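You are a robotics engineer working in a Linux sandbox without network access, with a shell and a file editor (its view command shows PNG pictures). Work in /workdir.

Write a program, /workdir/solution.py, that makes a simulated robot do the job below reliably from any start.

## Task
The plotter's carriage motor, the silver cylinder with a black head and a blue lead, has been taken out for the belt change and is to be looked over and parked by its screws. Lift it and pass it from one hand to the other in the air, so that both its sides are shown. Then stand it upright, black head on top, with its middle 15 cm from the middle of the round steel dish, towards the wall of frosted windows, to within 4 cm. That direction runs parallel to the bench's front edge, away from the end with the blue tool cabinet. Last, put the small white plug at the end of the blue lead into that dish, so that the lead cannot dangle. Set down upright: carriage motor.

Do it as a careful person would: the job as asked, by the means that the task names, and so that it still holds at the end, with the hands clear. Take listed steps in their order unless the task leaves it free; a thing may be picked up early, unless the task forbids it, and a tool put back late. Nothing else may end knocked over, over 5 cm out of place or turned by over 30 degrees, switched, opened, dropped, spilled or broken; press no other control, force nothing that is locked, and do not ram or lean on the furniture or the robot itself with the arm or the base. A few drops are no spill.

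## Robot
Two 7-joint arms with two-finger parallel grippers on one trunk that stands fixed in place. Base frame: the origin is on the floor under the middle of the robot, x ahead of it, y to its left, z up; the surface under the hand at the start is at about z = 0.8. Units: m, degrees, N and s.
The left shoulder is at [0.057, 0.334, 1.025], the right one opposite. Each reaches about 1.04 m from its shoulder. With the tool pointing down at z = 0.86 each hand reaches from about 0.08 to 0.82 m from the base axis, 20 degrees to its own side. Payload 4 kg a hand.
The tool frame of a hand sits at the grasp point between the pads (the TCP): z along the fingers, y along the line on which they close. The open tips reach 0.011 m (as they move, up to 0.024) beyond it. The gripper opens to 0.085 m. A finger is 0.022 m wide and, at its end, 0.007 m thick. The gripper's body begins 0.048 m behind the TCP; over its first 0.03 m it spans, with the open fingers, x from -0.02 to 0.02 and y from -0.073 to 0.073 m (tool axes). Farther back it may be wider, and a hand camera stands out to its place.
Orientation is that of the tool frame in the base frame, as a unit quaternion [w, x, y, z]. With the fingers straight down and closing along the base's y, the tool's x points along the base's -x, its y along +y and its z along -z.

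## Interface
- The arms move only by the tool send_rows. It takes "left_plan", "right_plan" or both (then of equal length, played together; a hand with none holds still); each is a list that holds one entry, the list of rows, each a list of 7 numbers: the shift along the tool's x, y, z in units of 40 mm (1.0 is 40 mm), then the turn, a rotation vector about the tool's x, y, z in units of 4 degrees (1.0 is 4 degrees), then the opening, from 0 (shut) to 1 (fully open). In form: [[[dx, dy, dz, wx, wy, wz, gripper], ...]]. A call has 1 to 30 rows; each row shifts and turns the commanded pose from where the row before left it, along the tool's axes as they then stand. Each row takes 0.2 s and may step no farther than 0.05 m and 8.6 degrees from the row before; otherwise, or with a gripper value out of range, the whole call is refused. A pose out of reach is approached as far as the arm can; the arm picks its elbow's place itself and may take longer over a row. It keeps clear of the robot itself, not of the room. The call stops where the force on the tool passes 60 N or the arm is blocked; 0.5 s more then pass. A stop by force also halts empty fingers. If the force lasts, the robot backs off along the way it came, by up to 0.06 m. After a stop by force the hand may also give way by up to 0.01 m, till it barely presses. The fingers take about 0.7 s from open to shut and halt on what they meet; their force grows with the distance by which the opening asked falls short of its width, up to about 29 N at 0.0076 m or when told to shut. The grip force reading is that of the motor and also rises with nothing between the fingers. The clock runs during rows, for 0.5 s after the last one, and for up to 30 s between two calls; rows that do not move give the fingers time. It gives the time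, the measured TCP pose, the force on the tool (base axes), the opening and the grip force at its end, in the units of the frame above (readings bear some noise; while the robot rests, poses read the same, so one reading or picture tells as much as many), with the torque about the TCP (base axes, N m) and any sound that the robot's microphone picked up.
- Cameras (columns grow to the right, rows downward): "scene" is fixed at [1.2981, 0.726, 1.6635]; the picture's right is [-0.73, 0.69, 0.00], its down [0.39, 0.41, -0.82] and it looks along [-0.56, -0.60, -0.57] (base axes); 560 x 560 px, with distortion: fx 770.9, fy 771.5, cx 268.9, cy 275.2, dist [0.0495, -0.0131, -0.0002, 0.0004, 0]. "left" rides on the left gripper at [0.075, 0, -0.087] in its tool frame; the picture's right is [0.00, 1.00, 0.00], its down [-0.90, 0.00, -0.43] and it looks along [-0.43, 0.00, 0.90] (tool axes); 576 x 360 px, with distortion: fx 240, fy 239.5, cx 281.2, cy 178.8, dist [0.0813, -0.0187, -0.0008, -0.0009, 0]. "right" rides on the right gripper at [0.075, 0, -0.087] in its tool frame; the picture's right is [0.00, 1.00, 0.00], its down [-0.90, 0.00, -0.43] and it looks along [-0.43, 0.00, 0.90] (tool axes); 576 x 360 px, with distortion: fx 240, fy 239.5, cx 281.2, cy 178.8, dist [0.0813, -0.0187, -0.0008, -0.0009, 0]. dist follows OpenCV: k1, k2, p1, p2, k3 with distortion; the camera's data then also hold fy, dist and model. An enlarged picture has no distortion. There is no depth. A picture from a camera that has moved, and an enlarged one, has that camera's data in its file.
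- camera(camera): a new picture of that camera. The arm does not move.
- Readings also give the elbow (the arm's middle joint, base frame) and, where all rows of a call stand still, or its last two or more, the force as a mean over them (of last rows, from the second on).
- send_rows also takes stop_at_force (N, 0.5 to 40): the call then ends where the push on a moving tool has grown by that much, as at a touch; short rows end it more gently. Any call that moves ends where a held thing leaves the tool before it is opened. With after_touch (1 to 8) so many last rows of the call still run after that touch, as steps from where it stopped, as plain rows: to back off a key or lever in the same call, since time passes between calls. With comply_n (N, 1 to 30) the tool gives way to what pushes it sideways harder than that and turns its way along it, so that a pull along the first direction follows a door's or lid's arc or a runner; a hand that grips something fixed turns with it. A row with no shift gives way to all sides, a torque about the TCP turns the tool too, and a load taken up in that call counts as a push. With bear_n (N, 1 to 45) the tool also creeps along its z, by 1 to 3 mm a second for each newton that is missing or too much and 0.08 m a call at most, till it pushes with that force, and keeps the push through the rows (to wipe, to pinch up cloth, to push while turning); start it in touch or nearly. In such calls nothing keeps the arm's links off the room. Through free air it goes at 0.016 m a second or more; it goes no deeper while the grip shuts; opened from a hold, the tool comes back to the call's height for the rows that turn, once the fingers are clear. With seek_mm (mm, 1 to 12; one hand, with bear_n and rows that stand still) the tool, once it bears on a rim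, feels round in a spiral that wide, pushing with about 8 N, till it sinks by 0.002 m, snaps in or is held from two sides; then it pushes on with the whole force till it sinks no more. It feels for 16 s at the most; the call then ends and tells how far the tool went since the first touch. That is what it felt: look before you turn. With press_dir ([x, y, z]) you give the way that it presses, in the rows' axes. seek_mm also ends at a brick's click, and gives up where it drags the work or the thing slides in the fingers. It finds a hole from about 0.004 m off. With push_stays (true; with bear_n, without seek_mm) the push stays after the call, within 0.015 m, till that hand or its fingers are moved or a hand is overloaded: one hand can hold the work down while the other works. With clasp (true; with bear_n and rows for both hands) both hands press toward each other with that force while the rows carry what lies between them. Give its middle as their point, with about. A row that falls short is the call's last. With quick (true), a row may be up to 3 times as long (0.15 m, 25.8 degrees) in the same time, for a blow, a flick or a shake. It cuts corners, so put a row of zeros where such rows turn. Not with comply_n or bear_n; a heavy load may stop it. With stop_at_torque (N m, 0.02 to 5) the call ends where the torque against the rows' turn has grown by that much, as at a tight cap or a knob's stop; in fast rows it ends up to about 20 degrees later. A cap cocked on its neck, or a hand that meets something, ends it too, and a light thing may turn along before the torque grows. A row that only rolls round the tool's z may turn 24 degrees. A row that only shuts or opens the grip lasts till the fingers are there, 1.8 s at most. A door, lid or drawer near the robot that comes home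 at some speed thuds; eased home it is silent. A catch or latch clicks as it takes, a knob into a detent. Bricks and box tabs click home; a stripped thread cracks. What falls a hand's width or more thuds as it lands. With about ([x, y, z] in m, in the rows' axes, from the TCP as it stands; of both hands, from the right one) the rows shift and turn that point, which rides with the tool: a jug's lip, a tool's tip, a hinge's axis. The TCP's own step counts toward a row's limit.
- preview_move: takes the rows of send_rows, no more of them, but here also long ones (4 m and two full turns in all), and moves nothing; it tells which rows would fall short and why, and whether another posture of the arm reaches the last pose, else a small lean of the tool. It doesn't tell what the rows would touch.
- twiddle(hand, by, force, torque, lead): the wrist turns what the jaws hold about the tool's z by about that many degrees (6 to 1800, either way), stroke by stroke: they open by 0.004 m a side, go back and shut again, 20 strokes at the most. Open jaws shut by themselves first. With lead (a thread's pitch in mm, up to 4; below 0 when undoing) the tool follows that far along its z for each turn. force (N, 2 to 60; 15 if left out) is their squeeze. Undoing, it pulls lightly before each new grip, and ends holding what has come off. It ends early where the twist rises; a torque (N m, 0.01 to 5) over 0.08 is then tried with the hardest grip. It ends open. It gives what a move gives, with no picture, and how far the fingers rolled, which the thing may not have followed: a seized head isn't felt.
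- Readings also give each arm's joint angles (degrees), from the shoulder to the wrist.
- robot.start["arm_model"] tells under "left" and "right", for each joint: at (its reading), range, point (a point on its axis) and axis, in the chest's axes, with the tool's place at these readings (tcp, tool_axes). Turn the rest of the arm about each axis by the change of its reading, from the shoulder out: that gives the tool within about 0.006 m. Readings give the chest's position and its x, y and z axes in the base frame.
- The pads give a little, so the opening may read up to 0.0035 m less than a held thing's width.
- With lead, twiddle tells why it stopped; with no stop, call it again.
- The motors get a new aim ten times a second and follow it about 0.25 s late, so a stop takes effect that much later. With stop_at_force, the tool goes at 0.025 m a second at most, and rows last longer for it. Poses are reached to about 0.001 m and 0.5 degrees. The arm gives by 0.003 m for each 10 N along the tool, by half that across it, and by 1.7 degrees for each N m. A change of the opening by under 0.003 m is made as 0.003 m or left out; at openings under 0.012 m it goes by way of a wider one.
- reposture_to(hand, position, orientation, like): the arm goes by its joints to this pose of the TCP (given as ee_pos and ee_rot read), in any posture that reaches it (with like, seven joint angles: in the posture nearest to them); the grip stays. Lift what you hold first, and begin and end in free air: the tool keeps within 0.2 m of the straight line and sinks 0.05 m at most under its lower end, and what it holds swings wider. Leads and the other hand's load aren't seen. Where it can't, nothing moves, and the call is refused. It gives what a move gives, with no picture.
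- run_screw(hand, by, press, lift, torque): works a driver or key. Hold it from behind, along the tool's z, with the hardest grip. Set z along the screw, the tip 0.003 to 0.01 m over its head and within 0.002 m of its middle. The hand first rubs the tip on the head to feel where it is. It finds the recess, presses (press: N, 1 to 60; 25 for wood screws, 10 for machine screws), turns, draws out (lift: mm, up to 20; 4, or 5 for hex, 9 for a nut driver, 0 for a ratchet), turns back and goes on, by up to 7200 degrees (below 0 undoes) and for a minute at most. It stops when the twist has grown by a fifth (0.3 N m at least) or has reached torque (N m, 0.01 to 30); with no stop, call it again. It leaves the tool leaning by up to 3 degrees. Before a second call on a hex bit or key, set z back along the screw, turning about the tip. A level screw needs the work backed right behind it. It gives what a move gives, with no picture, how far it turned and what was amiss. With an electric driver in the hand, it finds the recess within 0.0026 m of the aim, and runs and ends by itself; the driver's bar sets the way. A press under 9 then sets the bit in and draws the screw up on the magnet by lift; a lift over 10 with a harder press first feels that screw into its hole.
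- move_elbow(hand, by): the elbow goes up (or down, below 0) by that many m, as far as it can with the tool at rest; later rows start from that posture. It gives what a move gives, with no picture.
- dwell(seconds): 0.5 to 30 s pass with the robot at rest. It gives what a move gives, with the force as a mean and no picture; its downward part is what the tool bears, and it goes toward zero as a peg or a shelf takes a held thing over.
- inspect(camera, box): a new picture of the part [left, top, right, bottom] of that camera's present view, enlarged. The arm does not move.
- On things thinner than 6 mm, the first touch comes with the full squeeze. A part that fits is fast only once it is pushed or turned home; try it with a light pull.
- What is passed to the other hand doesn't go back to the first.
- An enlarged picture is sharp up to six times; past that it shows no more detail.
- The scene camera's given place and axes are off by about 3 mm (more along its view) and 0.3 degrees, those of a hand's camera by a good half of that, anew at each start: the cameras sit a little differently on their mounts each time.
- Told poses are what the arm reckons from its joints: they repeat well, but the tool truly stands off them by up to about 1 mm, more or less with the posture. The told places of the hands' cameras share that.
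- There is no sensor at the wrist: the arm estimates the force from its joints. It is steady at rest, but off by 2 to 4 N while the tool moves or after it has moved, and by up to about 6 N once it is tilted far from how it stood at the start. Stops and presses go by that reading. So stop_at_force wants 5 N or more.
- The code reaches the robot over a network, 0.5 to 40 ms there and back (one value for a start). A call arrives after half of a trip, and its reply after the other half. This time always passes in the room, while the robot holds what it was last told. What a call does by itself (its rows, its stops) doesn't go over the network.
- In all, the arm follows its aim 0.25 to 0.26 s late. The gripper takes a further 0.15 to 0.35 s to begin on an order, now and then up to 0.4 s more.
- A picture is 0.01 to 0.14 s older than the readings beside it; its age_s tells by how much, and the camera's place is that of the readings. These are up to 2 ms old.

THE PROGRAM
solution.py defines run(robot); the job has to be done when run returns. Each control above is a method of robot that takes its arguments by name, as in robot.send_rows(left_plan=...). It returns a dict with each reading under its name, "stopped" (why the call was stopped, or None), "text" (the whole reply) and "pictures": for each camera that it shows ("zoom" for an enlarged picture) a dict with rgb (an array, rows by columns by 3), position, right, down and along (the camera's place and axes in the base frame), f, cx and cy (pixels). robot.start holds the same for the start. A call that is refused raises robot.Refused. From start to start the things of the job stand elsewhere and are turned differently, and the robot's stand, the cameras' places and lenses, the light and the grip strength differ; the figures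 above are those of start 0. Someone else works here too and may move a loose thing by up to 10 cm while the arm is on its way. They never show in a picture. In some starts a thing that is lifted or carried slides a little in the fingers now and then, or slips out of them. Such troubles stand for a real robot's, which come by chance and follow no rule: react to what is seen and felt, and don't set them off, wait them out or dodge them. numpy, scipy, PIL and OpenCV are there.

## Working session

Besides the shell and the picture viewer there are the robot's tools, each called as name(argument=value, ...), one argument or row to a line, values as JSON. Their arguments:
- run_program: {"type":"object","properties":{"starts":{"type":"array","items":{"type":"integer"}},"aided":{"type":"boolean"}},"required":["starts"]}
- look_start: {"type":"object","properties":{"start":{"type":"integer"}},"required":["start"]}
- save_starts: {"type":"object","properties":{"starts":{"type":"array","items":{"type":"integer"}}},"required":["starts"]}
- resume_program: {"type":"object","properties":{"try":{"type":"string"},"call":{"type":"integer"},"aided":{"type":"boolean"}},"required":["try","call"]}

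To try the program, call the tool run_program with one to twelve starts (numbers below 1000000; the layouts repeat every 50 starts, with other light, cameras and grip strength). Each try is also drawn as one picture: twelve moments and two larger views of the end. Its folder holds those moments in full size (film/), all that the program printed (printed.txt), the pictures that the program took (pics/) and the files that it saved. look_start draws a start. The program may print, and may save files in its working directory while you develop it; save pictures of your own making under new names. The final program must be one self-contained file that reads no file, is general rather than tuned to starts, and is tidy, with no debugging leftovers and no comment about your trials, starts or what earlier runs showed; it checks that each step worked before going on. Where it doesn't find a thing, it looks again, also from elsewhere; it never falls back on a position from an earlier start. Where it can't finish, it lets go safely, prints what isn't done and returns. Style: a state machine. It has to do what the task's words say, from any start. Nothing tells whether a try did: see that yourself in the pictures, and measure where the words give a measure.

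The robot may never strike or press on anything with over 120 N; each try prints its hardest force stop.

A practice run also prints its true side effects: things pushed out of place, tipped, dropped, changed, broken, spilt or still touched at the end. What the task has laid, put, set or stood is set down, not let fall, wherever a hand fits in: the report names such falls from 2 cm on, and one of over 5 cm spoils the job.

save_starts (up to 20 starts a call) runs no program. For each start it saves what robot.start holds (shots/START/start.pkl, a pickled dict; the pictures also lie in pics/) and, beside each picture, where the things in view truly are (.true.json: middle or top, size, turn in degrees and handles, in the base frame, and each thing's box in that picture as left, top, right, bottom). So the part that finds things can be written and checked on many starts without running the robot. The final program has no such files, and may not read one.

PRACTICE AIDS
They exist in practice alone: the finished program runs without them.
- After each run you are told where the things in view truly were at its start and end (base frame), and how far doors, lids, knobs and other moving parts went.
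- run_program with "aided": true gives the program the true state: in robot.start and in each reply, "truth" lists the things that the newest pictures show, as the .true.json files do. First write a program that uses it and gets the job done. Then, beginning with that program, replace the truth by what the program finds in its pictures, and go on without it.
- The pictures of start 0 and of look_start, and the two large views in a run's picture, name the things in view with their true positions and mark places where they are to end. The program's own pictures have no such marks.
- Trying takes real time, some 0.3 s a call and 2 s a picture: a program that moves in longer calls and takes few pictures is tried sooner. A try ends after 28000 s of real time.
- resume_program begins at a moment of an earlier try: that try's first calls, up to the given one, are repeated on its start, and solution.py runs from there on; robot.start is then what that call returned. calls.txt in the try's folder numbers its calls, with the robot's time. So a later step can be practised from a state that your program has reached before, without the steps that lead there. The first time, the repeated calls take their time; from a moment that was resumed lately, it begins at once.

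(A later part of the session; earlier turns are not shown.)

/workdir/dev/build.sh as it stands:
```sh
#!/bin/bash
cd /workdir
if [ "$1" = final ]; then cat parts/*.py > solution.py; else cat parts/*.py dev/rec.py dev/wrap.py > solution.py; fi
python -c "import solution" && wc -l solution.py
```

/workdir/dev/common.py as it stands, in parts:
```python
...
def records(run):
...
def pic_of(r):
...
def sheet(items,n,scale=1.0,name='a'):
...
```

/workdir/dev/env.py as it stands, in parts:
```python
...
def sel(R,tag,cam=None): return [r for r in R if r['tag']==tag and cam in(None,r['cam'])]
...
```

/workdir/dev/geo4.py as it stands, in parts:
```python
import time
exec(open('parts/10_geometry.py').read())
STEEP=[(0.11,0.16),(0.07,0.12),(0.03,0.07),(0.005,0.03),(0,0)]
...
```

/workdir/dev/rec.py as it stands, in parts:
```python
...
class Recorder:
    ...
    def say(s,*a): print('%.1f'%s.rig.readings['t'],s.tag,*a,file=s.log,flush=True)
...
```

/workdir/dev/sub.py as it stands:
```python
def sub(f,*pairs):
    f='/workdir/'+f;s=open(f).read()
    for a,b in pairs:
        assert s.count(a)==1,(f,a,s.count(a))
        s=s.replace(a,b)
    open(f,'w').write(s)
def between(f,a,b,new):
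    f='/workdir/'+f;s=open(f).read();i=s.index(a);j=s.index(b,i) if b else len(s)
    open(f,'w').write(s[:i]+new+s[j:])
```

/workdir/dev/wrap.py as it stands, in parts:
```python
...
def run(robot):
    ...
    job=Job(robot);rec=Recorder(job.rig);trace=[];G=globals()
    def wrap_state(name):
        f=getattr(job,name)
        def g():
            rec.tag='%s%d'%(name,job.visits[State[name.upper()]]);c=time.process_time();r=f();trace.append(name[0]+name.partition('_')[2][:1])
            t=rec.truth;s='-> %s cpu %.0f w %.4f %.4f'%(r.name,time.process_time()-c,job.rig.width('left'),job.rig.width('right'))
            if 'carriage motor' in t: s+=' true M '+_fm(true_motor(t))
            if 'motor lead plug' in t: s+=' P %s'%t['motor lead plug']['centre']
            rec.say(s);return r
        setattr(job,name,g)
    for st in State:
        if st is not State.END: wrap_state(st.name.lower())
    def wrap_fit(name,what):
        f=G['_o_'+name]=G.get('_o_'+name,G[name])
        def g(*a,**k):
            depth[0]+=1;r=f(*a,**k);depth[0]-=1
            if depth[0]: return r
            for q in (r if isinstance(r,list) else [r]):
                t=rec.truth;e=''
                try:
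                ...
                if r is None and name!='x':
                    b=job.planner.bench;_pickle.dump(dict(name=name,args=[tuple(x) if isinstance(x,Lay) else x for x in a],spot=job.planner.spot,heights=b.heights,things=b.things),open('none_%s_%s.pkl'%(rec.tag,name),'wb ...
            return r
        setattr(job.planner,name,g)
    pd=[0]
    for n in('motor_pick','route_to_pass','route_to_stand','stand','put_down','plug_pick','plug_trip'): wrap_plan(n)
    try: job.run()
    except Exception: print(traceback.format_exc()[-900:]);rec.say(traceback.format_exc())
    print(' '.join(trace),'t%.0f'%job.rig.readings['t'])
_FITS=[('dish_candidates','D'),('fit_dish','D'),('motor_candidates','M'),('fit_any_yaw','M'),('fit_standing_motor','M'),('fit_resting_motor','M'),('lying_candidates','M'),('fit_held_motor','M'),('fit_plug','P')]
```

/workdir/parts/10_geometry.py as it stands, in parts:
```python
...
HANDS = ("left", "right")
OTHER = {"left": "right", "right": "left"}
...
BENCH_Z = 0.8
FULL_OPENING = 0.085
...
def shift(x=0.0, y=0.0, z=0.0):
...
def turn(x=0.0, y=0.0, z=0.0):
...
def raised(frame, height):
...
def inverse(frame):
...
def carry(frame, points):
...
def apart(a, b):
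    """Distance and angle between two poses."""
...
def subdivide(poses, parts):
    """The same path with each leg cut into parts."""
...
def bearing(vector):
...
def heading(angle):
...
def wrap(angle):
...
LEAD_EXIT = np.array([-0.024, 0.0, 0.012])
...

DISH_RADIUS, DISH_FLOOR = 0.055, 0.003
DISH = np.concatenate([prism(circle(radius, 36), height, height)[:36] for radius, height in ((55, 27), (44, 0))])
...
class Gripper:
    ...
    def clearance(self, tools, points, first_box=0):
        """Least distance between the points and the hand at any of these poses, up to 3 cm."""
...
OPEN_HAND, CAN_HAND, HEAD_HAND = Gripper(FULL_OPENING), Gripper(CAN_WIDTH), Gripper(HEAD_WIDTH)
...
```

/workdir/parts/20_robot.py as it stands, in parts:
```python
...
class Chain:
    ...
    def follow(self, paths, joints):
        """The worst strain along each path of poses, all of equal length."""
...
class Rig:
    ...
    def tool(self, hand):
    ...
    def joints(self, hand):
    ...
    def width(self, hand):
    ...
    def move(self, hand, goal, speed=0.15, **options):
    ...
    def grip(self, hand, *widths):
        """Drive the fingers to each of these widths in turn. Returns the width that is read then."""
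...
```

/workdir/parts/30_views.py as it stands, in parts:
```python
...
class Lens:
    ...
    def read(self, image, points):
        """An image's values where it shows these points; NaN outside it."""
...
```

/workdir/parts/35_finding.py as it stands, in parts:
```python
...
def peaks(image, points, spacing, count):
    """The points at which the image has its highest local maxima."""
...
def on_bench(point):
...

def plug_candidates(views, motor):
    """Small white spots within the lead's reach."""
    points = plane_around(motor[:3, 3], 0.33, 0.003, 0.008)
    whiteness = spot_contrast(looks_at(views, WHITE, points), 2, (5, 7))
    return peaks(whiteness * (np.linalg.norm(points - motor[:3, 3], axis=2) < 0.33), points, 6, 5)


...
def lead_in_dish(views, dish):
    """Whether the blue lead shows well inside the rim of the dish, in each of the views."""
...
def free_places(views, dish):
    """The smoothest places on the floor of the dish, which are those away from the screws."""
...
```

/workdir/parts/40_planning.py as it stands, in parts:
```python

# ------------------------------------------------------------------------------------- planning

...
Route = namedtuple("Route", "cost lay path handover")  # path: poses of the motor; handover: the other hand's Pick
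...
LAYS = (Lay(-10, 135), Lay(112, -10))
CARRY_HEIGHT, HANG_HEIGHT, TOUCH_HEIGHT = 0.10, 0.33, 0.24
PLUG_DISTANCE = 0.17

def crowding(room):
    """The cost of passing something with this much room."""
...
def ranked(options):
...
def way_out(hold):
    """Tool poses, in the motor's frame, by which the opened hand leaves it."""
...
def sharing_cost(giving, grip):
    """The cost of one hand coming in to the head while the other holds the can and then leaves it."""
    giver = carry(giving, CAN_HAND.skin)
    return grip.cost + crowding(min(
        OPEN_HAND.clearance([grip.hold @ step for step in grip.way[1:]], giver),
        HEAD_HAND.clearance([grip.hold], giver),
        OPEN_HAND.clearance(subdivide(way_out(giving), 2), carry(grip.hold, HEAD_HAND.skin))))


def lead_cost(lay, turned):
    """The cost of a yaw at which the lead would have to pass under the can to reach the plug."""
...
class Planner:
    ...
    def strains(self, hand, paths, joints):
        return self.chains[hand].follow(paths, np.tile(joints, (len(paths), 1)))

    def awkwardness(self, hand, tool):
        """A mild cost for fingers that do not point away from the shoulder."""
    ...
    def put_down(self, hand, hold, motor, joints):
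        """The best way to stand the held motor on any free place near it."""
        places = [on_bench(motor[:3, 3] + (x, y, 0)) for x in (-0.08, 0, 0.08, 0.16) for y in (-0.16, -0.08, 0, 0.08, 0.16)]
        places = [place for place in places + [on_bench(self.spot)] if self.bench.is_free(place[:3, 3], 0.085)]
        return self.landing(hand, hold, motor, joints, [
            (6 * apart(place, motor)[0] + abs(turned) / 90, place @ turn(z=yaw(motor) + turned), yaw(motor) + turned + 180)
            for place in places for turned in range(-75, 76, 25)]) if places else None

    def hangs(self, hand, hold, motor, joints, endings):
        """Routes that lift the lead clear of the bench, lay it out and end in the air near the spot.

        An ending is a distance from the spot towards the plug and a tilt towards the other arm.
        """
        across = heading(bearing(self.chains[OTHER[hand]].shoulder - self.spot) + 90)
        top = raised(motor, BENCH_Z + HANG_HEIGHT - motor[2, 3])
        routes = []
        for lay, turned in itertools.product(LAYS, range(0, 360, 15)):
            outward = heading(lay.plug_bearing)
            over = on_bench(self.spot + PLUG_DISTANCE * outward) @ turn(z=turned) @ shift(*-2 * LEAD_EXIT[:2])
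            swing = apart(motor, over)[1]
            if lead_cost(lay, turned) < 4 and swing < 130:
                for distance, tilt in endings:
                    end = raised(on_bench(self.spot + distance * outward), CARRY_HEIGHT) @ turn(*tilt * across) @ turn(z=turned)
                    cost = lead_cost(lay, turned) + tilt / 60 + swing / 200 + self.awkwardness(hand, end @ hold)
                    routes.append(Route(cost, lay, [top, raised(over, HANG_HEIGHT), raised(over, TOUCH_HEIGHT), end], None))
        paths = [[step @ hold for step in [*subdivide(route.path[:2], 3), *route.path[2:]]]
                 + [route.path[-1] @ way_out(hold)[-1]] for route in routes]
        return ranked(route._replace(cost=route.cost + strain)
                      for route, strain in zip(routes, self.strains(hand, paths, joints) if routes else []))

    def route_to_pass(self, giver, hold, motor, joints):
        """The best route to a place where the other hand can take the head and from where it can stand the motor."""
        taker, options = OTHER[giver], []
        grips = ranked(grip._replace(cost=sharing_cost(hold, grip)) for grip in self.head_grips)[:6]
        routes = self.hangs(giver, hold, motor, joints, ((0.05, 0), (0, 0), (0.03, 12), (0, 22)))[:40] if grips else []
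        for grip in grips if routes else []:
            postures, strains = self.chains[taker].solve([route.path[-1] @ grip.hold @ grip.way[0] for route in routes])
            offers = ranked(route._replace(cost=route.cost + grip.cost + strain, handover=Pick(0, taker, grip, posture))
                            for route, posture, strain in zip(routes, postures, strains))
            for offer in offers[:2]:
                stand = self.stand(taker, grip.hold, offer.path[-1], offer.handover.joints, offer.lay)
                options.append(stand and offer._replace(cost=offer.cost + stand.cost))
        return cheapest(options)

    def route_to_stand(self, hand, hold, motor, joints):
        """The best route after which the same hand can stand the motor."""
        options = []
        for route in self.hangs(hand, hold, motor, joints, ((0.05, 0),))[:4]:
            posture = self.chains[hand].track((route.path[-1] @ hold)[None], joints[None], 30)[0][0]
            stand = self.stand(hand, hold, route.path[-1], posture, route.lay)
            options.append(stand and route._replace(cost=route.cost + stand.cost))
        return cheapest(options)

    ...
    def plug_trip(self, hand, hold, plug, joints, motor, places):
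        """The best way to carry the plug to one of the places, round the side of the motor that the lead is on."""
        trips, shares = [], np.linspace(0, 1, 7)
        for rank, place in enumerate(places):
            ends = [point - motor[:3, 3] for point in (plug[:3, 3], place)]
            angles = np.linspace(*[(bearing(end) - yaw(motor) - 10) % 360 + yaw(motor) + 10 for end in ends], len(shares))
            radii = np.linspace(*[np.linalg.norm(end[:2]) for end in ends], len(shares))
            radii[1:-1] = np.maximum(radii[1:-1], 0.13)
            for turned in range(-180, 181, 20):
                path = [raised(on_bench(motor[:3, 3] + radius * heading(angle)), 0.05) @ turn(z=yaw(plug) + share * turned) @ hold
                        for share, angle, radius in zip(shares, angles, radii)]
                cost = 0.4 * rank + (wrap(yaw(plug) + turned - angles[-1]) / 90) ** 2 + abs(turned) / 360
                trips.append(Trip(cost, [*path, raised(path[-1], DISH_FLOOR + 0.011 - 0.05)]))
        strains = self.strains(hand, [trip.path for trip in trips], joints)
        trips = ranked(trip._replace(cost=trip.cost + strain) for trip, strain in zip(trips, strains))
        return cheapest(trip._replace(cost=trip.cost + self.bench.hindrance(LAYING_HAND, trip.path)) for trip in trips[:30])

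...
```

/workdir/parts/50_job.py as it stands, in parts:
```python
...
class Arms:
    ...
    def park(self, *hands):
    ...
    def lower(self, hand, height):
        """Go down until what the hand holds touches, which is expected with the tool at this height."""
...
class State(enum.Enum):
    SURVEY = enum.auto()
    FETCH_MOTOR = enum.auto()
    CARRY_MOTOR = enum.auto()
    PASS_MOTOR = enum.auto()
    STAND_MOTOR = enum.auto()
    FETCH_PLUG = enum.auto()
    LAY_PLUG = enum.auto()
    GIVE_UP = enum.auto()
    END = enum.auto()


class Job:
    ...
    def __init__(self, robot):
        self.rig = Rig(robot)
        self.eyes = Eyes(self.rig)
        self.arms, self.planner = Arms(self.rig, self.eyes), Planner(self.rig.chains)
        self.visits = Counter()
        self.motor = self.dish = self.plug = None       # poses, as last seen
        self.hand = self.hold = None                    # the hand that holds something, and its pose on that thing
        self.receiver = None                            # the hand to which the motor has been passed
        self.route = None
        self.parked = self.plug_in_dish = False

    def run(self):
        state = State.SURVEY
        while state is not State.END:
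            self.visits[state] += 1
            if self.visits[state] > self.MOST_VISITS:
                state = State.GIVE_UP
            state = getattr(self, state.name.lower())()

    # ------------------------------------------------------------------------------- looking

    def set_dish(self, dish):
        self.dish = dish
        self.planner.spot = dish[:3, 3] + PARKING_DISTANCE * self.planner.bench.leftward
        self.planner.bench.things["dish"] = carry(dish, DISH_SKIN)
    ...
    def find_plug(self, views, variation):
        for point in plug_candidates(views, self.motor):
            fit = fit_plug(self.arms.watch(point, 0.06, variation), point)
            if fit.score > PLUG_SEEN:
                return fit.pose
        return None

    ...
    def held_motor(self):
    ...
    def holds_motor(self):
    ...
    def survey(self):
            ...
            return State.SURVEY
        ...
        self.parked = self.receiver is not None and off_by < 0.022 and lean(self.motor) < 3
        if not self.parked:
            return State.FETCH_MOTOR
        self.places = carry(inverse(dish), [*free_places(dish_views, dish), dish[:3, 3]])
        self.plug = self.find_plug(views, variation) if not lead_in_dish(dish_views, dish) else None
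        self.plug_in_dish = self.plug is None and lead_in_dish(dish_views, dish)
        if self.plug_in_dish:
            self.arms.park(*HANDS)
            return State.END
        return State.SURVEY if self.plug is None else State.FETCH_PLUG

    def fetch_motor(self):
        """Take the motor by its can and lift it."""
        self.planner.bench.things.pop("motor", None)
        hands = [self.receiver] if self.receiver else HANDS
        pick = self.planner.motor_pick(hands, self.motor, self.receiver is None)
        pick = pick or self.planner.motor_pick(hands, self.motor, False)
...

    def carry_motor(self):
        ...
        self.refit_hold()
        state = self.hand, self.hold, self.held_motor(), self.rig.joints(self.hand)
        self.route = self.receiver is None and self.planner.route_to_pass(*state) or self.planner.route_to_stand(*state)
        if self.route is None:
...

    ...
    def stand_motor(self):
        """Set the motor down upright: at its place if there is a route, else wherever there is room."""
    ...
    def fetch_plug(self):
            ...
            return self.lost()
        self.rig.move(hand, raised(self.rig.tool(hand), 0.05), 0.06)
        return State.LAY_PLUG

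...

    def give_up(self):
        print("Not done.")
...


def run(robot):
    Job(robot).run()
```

View /workdir/runs/011_start2/film.png

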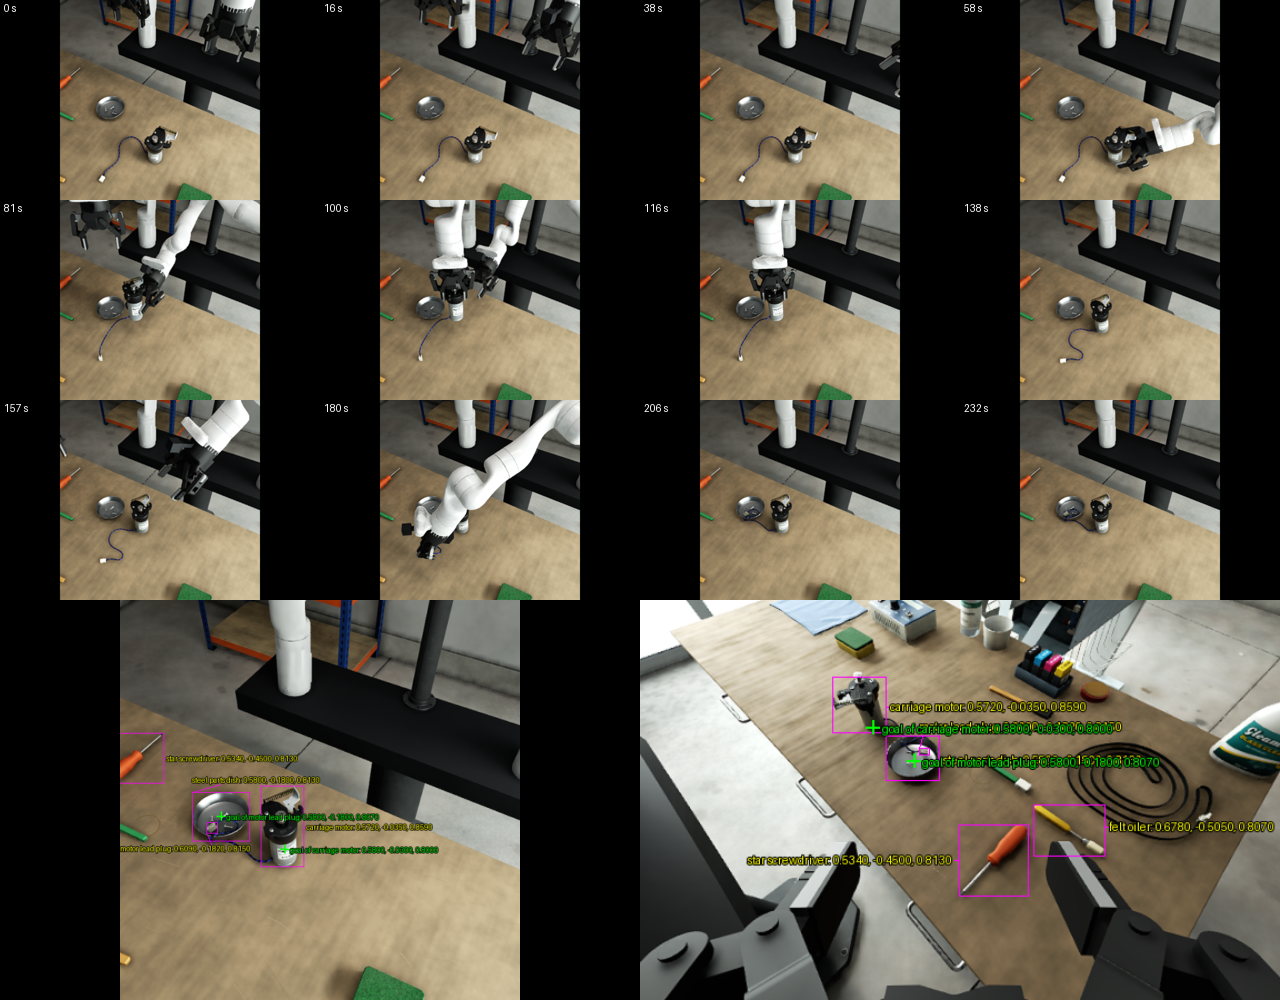

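```bash
cd /workdir && grep -v "candidates\|fit_standing\|fit_any\|fit_dish" runs/011_start8/log.txt | cut -c1-150
```

```text
27.3 survey1 -> FETCH_MOTOR cpu 6 w 0.0853 0.0853 true M [863, 85, 800] y70 t0 P [0.799, 0.175, 0.806]
27.3 fetch_motor1   PLAN motor_pick 2.9 left az-90 p12
61.8 fetch_motor1 -> CARRY_MOTOR cpu 6 w 0.0476 0.0853 true M [864, 86, 895] y71 t1 P [0.798, 0.179, 0.808]
61.8 carry_motor1    fit_held_motor 0.46 [861, 85, 895] y67 t1 err(-1,-0,0 t1 y-4)
61.8 carry_motor1   PLAN route_to_pass 2.0 end [630, 69, 900] y0 t0 lay112 take z97 tilt168
75.2 carry_motor1 -> PASS_MOTOR cpu 1 w 0.0473 0.0853 true M [632, 64, 896] y0 t3 P [0.595, 0.238, 0.806]
75.2 pass_motor1    fit_held_motor 0.49 [631, 65, 897] y-2 t4 err(0,1,1 t1 y1)
75.2 pass_motor1 -> CARRY_MOTOR cpu 0 w 0.0473 0.0853 true M [632, 65, 896] y-4 t3 P [0.595, 0.238, 0.806]
75.2 carry_motor2    fit_held_motor 0.49 [631, 65, 897] y-3 t4 err(-0,0,1 t1 y-1)
75.2 carry_motor2   PLAN route_to_pass 2.5 end [619, 97, 900] y0 t12 lay112 take z102 tilt168
87.7 carry_motor2 -> PASS_MOTOR cpu 1 w 0.0473 0.0853 true M [620, 98, 900] y0 t14 P [0.592, 0.257, 0.807]
87.7 pass_motor2    fit_held_motor 0.46 [620, 97, 900] y-1 t14 err(0,0,0 t1 y0)
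87.7 pass_motor2 -> CARRY_MOTOR cpu 0 w 0.0473 0.0853 true M [619, 98, 900] y-1 t14 P [0.592, 0.257, 0.807]
87.7 carry_motor3    fit_held_motor 0.46 [619, 99, 900] y-1 t14 err(0,0,1 t0 y0)
87.7 carry_motor3   PLAN route_to_pass 2.7 end [619, 97, 900] y0 t12 lay112 take z102 tilt168
99.5 carry_motor3 -> PASS_MOTOR cpu 1 w 0.0473 0.0853 true M [620, 96, 893] y2 t12 P [0.59, 0.253, 0.806]
99.5 pass_motor3    fit_held_motor 0.47 [618, 97, 894] y-1 t11 err(-1,1,1 t1 y-4)
99.5 pass_motor3 -> CARRY_MOTOR cpu 0 w 0.0473 0.0853 true M [620, 96, 893] y2 t12 P [0.59, 0.253, 0.806]
99.5 carry_motor4    fit_held_motor 0.47 [618, 98, 894] y-1 t11 err(-1,1,1 t1 y-4)
99.5 carry_motor4   PLAN route_to_pass None
99.5 carry_motor4   PLAN route_to_stand 2.1 end [611, 115, 900] y0 t0 lay112
110.9 carry_motor4 -> STAND_MOTOR cpu 1 w 0.0473 0.0853 true M [612, 112, 899] y1 t1 P [0.593, 0.258, 0.807]
110.9 stand_motor1    fit_held_motor 0.52 [611, 112, 899] y0 t1 err(0,1,0 t1 y-1)
110.9 stand_motor1   PLAN stand 1.5 end [626, 60, 800] y15 t0
113.6 stand_motor1    fit_held_motor 0.47 [616, 89, 860] y13 t1 err(0,0,1 t1 y-0)
119.2 stand_motor1 STOPPED send_rows stopped in row 8 (left hand): the force on the tool changed by as much as was asked; the commanded pose now li
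124.5 stand_motor1 -> SURVEY cpu 1 w 0.0679 0.0853 true M [626, 61, 800] y15 t0 P [0.58, 0.249, 0.806]
149.8 survey2 -> FETCH_MOTOR cpu 5 w 0.0847 0.0853 true M [626, 61, 800] y15 t0 P [0.58, 0.249, 0.806]
149.8 fetch_motor2   PLAN motor_pick 0.9 right az29 p27
183.1 fetch_motor2 -> CARRY_MOTOR cpu 5 w 0.0847 0.0476 true M [624, 58, 871] y18 t5 P [0.584, 0.246, 0.809]
183.1 carry_motor5    fit_held_motor 0.59 [625, 58, 872] y16 t5 err(1,1,3 t1 y-5)
183.1 carry_motor5   PLAN route_to_pass None
183.1 carry_motor5   PLAN route_to_stand 0.4 end [611, 115, 900] y-15 t0 lay112
195.6 carry_motor5 -> STAND_MOTOR cpu 1 w 0.0847 0.0476 true M [589, 110, 893] y-13 t23 P [0.576, 0.211, 0.808]
195.6 stand_motor2    fit_held_motor 0.68 [592, 111, 895] y-16 t22 err(2,2,2 t1 y-1)
195.6 stand_motor2   PLAN stand 0.8 end [621, 68, 800] y-45 t0
199.5 stand_motor2    fit_held_motor 0.59 [616, 95, 859] y-42 t3 err(2,0,2 t2 y-4)
205.5 stand_motor2 STOPPED send_rows stopped in row 7 (right hand): the force on the tool changed by as much as was asked; the commanded pose now l
206.8 stand_motor2 STOPPED send_rows stopped in row 3 (right hand): the force on the tool changed by as much as was asked; the commanded pose now l
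211.7 stand_motor2 -> SURVEY cpu 1 w 0.0847 0.0676 true M [613, 66, 803] y-42 t0 P [0.589, 0.207, 0.806]
243.1 survey3 -> FETCH_MOTOR cpu 5 w 0.0847 0.0853 true M [613, 66, 803] y-42 t0 P [0.589, 0.207, 0.806]
243.1 fetch_motor3   PLAN motor_pick 0.5 right az59 p27
272.9 fetch_motor3 -> CARRY_MOTOR cpu 5 w 0.0847 0.0473 true M [612, 67, 896] y-41 t1 P [0.586, 0.207, 0.806]
272.9 carry_motor6    fit_held_motor 0.70 [616, 66, 898] y-44 t2 err(1,1,2 t2 y-3)
272.9 carry_motor6   PLAN route_to_pass 0.4 end [619, 97, 900] y-45 t12 lay112 take z97 tilt167
284.6 carry_motor6 -> PASS_MOTOR cpu 1 w 0.0847 0.0473 true M [614, 97, 892] y-45 t10 P [0.604, 0.234, 0.808]
284.6 pass_motor4    fit_held_motor 0.70 [619, 96, 895] y-45 t12 err(2,1,3 t2 y-3)
295.3 pass_motor4    fit_held_motor 0.70 [619, 97, 895] y-45 t11 err(1,0,3 t1 y1)
298.4 pass_motor4    fit_held_motor 0.71 [619, 96, 895] y-45 t12 err(1,0,3 t2 y1)
320.6 pass_motor4 -> STAND_MOTOR cpu 1 w 0.0592 0.0853 true M [615, 94, 890] y-41 t10 P [0.606, 0.234, 0.809]
320.6 stand_motor3    fit_held_motor 0.52 [617, 93, 892] y-45 t11 err(1,1,1 t2 y-4)
320.6 stand_motor3   PLAN stand 0.1 end [623, 64, 800] y-15 t0
324.8 stand_motor3    fit_held_motor 0.48 [605, 92, 862] y-16 t3 err(-0,1,1 t2 y-4)
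330.5 stand_motor3 STOPPED send_rows stopped in row 8 (left hand): the force on the tool changed by as much as was asked; the commanded pose now li
335.7 stand_motor3 -> SURVEY cpu 1 w 0.0795 0.0853 true M [626, 63, 800] y-13 t0 P [0.612, 0.234, 0.807]
367.4 survey4    fit_plug 0.46 [613, 233, 800] y92 t0 err(1,-1,-1 t0 y94)
367.4 survey4 -> FETCH_PLUG cpu 6 w 0.0853 0.0853 true M [626, 63, 800] y-13 t0 P [0.612, 0.234, 0.807]
367.4 fetch_plug1   PLAN plug_pick 1.1 left az180 p90
383.3 fetch_plug1    fit_plug 0.53 [611, 235, 800] y99 t0 err(-1,1,-1 t0 y100)
386.1 fetch_plug1    fit_plug 0.48 [610, 237, 800] y94 t0 err(-2,3,-1 t0 y96)
392.9 fetch_plug1 -> LAY_PLUG cpu 1 w 0.0119 0.0853 true M [626, 63, 800] y-13 t0 P [0.61, 0.234, 0.858]
392.9 lay_plug1   PLAN plug_trip 0.9 end [615, -65, 840] y54 t180
412.3 lay_plug1 -> SURVEY cpu 0 w 0.0203 0.0853 true M [626, 63, 800] y-13 t0 P [0.62, -0.062, 0.813]
453.4 survey5 -> END cpu 5 w 0.0847 0.0853 true M [626, 63, 800] y-13 t0 P [0.62, -0.062, 0.813]
```

```bash
cd /workdir/dev && cat > show.py <<'E'
from env import *
# usage: show.py cols scale run:tag:idx,idx ...
items=[]
for a in sys.argv[3:]:
    run,tag,idx=a.split(':');R=sel(records(run),tag)
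    for i in (map(int,idx.split(',')) if idx else range(len(R))): items.append(('%s %s %d %s'%(run[4:],tag,i,R[i]['cam']),pic_of(R[i])['rgb'][:360] if R[i]['cam']!='scene' else cv2.resize(pic_of(R[i])['rgb'],(360,360))))
sheet(items,int(sys.argv[1]),float(sys.argv[2]))
E
python show.py 4 0.7 011_start8:survey3:9,10 011_start8:stand_motor2:6 011_start8:survey4:9 011_start8:survey5:7,8 011_start2:survey3:7,8 011_start4:survey3:7,8 011_start12:survey3:7,8
```

```text
(no output)
```

View /workdir/view/a.png

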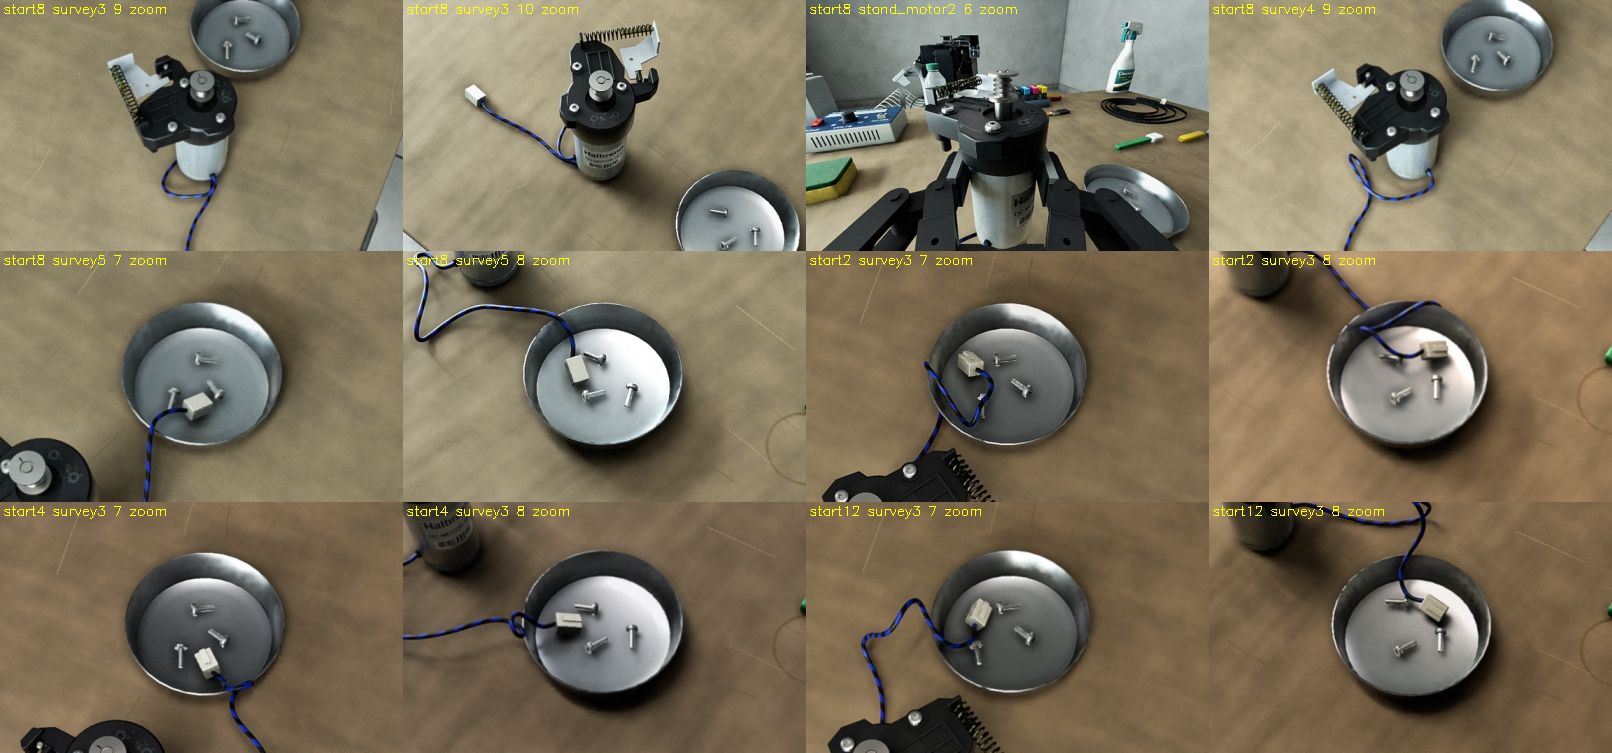

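```bash
cd /workdir && python - <<'E'
import sys;sys.path.insert(0,'dev')
from sub import *
sub('parts/10_geometry.py',('DISH_FLOOR = 0.055, 0.003','DISH_FLOOR = 0.055, 0.007'))
sub('parts/40_planning.py',('PLUG_DISTANCE = 0.17','PLUG_DISTANCE, PLUG_HEIGHT = 0.195, 0.045'),
('radius * heading(angle)), 0.05)','radius * heading(angle)), PLUG_HEIGHT)'),('DISH_FLOOR + 0.011 - 0.05','DISH_FLOOR + 0.008 - PLUG_HEIGHT'),
('''    return grip.cost + crowding(min(
        OPEN_HAND.clearance([grip.hold @ step for step in grip.way[1:]], giver),
        HEAD_HAND.clearance([grip.hold], giver),
        OPEN_HAND.clearance(subdivide(way_out(giving), 2), carry(grip.hold, HEAD_HAND.skin))))
''','''    return grip.cost + crowding(0.002 + min(
        OPEN_HAND.clearance([grip.hold @ step for step in grip.way[1:]], giver),
        HEAD_HAND.clearance([grip.hold], giver),
        OPEN_HAND.clearance(subdivide(way_out(giving), 2), carry(grip.hold, HEAD_HAND.skin))))
'''))
between('parts/40_planning.py','    def hangs','    def route_to_pass','''    def routes(self, hand, hold, motor, joints, laid, endings):
        """Routes that end in the air near the spot. Unless the lead is laid, they first hang it and lay it out.

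        An ending is a distance from the spot towards the plug and a tilt towards the other arm.
        """
        across = heading(bearing(self.chains[OTHER[hand]].shoulder - self.spot) + 90)
        top = raised(motor, BENCH_Z + HANG_HEIGHT - motor[2, 3])
        routes = []
        for lay, turned in itertools.product([laid] if laid else LAYS, range(0, 360, 15)):
            outward = heading(lay.plug_bearing)
            over = on_bench(self.spot + PLUG_DISTANCE * outward) @ turn(z=turned) @ shift(*-2 * LEAD_EXIT[:2])
            hang = [] if laid else [top, raised(over, HANG_HEIGHT), raised(over, TOUCH_HEIGHT)]
            swing = apart(motor, over)[1]
            for distance, tilt in endings if lead_cost(lay, turned) < 4 and swing < 150 else []:
                end = raised(on_bench(self.spot + distance * outward), CARRY_HEIGHT) @ turn(*tilt * across) @ turn(z=turned)
                cost = lead_cost(lay, turned) + tilt / 60 + swing / 200 + self.awkwardness(hand, end @ hold)
                routes.append(Route(cost, lay, [*hang, end], None))
        paths = [[step @ hold for step in subdivide([motor, *route.path], 2)] + [route.path[-1] @ way_out(hold)[-1]]
                 for route in routes]
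        return ranked(route._replace(cost=route.cost + strain)
                      for route, strain in zip(routes, self.strains(hand, paths, joints)))

''')
sub('parts/40_planning.py',('def route_to_pass(self, giver, hold, motor, joints)','def route_to_pass(self, giver, hold, motor, joints, laid=None)'),
('self.hangs(giver, hold, motor, joints, (','self.routes(giver, hold, motor, joints, laid, ('),
('def route_to_stand(self, hand, hold, motor, joints)','def route_to_stand(self, hand, hold, motor, joints, laid=None)'),
('self.hangs(hand, hold, motor, joints, (','self.routes(hand, hold, motor, joints, laid, ('),
('return self.chains[hand].follow(paths, np.tile(joints, (len(paths), 1)))','return self.chains[hand].follow(paths, np.tile(joints, (len(paths), 1))) if paths else []'),
('for place in places for turned in range(-75, 76, 25)]) if places else None','for place in places for turned in range(-75, 76, 25)])'))
sub('parts/35_finding.py',('''def plug_candidates(views, motor):
    """Small white spots within the lead's reach."""''','''def plug_candidates(views, motor, dish):
    """Small white spots within the lead's reach, other than on the motor or in the dish."""'''),
('''    return peaks(whiteness * (np.linalg.norm(points - motor[:3, 3], axis=2) < 0.33), points, 6, 5)''',
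'''    from_motor, from_dish = (np.linalg.norm(points - thing[:3, 3], axis=2) for thing in (motor, dish))
    return peaks(whiteness * (from_motor > 0.03) * (from_motor < 0.32) * (from_dish > DISH_RADIUS), points, 6, 4)'''))
between('parts/50_job.py','''        if not self.parked:''','    def fetch_motor','''        if not self.parked:
            return State.FETCH_MOTOR
        self.places = carry(inverse(dish), [*free_places(dish_views, dish), dish[:3, 3]])
        self.plug = self.find_plug(views, variation)
        self.plug_in_dish = self.plug is None and lead_in_dish(dish_views, dish)
        if self.plug_in_dish:
            return State.FINISH
        self.plug_tries += 1
        if self.plug_tries > 3:
            return State.FETCH_MOTOR
        return State.SURVEY if self.plug is None else State.FETCH_PLUG

''')
between('parts/50_job.py','    def give_up','def run(robot)','''    def finish(self):
        """Let go of whatever is still held, take the hands away and tell what is not done."""
        if self.hand is not None and self.holds_motor():
            self.route = None
            self.stand_motor()
        if self.hand is not None:
            self.arms.lower(self.hand, BENCH_Z)
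            self.rig.grip(self.hand, *np.linspace(self.rig.width(self.hand), FULL_OPENING, 12))
            self.rig.move(self.hand, self.rig.tool(self.hand) @ shift(z=-0.1), 0.06)
        self.arms.park(*HANDS)
        for done, step in ((self.receiver, "passing the motor from one hand to the other"),
                           (self.parked, "standing the motor beside the dish"),
                           (self.plug_in_dish, "putting the plug into the dish")):
            if not done:
                print("Not done:", step)
        return None


''')
between('parts/50_job.py','    def run(self)','    # -------------------------------------------------------------------------------','''    def run(self):
        state = State.SURVEY
        while state is not None:
            self.visits[state] += 1
            if self.visits[state] > self.MOST_VISITS:
                state = State.FINISH
            try:
                state = getattr(self, state.name.lower())()
            except self.rig.robot.Refused as refusal:
                print("Refused:", refusal)
                state = None if state is State.FINISH else State.FINISH if self.hand else State.SURVEY

''')
s=open('parts/50_job.py').read().replace('State.GIVE_UP','State.FINISH').replace('    GIVE_UP = enum.auto()\n    END = enum.auto()\n','    FINISH = enum.auto()\n');open('parts/50_job.py','w').write(s)
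sub('parts/50_job.py',('plug_candidates(views, self.motor)','plug_candidates(views, self.motor, self.dish)'),
('''        self.route = None
        self.parked =''','''        self.route = None                               # the route last taken with the motor in hand
        self.places = None                              # free places in the dish, in its frame
        self.plug_tries = 0                             # since the lead was last laid out
        self.parked ='''),
('''        self.planner.bench.things.pop("motor", None)
''','''        self.planner.bench.things.pop("motor", None)
        self.route, self.parked, self.plug_tries = None, False, 0
'''),
('''        state = self.hand, self.hold, self.held_motor(), self.rig.joints(self.hand)
        self.route =''','''        state = self.hand, self.hold, self.held_motor(), self.rig.joints(self.hand), self.route and self.route.lay
        self.route ='''),('raised(self.rig.tool(hand), 0.05), 0.06)','raised(self.rig.tool(hand), PLUG_HEIGHT), 0.06)'))
sub('dev/wrap.py',("""        if st is not State.END: wrap_state""","""        wrap_state"""),("(r.name,time","(r and r.name,time"),
("""    print(' '.join(trace),'t%.0f'%job.rig.readings['t'])""","""    print(' '.join(trace),'t%.0f'%job.rig.readings['t']);rec.say('TRACE',' '.join(trace))"""))
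E
dev/build.sh; cd dev;  export OMP_NUM_THREADS=1 OPENBLAS_NUM_THREADS=1; (python plan_test.py $(seq 0 19) > /tmp/a.txt 2>&1 &  python plan_test.py $(seq 20 39) > /tmp/b.txt 2>&1; wait; cat /tmp/a.txt /tmp/b.txt | tail -40 | sed 's/pass //;s/stand //;s/repick //' | paste - - - - )
```

```text
1438 solution.py
0 l az199 1.4 NONE 1.1 0.7 7s |	1 r az40 0.6 NONE 1.1 0.6 8s |	2 l az199 1.2 NONE 1.1 0.9 5s |	3 r az0 2.1 NONE 1.3 0.7 7s |
4 r az89 0.7 NONE 2.6 0.7 7s |	5 l az199 1.0 NONE 1.0 0.7 4s |	6 r az199 1.4 NONE 0.6 1.1 9s |	PUT 7 l az119 0.8 1.0 1.0 NONE 6s |
8 l az270 2.7 NONE 2.0 0.8 7s |	9 r az29 1.0 NONE 1.4 0.7 5s |	10 r az0 1.6 NONE 1.0 0.8 5s |	11 r az199 1.3 NONE 1.0 0.9 6s |
12 l az199 1.2 NONE 1.0 0.7 6s |	13 r az29 0.9 NONE 1.7 0.7 8s |	14 r az290 2.6 NONE 6.8 1.6 11s |	15 l az70 0.6 2.3 1.8 0.5 7s |
16 r az9 1.5 NONE 1.2 0.7 10s |	PUT 17 r az199 1.1 1.1 1.5 NONE 6s |	18 r az80 0.6 NONE 1.7 0.5 10s |	19 l az199 1.4 NONE 0.9 0.8 8s |
20 l az40 0.8 NONE 3.4 0.5 6s |	21 l az119 0.9 NONE 0.8 1.0 5s |	22 r az199 0.8 NONE 0.8 0.9 7s |	23 l az199 1.1 NONE 1.1 0.7 5s |
24 l az199 1.1 NONE 1.2 0.7 5s |	25 r az50 0.7 NONE 1.3 0.5 6s |	26 r az9 1.6 NONE 1.1 1.0 7s |	27 l az59 0.7 2.6 1.5 0.5 6s |
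PUT 28 r az199 0.9 1.1 0.8 NONE 6s |	29 r az9 1.7 NONE 1.2 0.7 7s |	30 l az270 2.7 NONE 2.0 0.8 10s |	31 l az100 1.0 NONE 1.1 0.9 6s |
32 l az199 1.2 NONE 0.9 0.8 7s |	33 l az119 0.8 NONE 0.8 0.8 7s |	34 l az89 0.6 NONE 1.3 0.6 7s |	35 l az210 2.2 NONE 1.3 0.6 10s |
36 l az59 0.8 3.0 1.4 0.6 7s |	37 l az199 1.7 NONE 1.1 0.7 8s |	38 r az29 1.2 NONE 1.1 0.6 11s |	PUT 39 l az210 2.8 1.0 1.2 NONE 9s |
```

```bash
cd /workdir && dev/build.sh
```

```text
1438 solution.py
```

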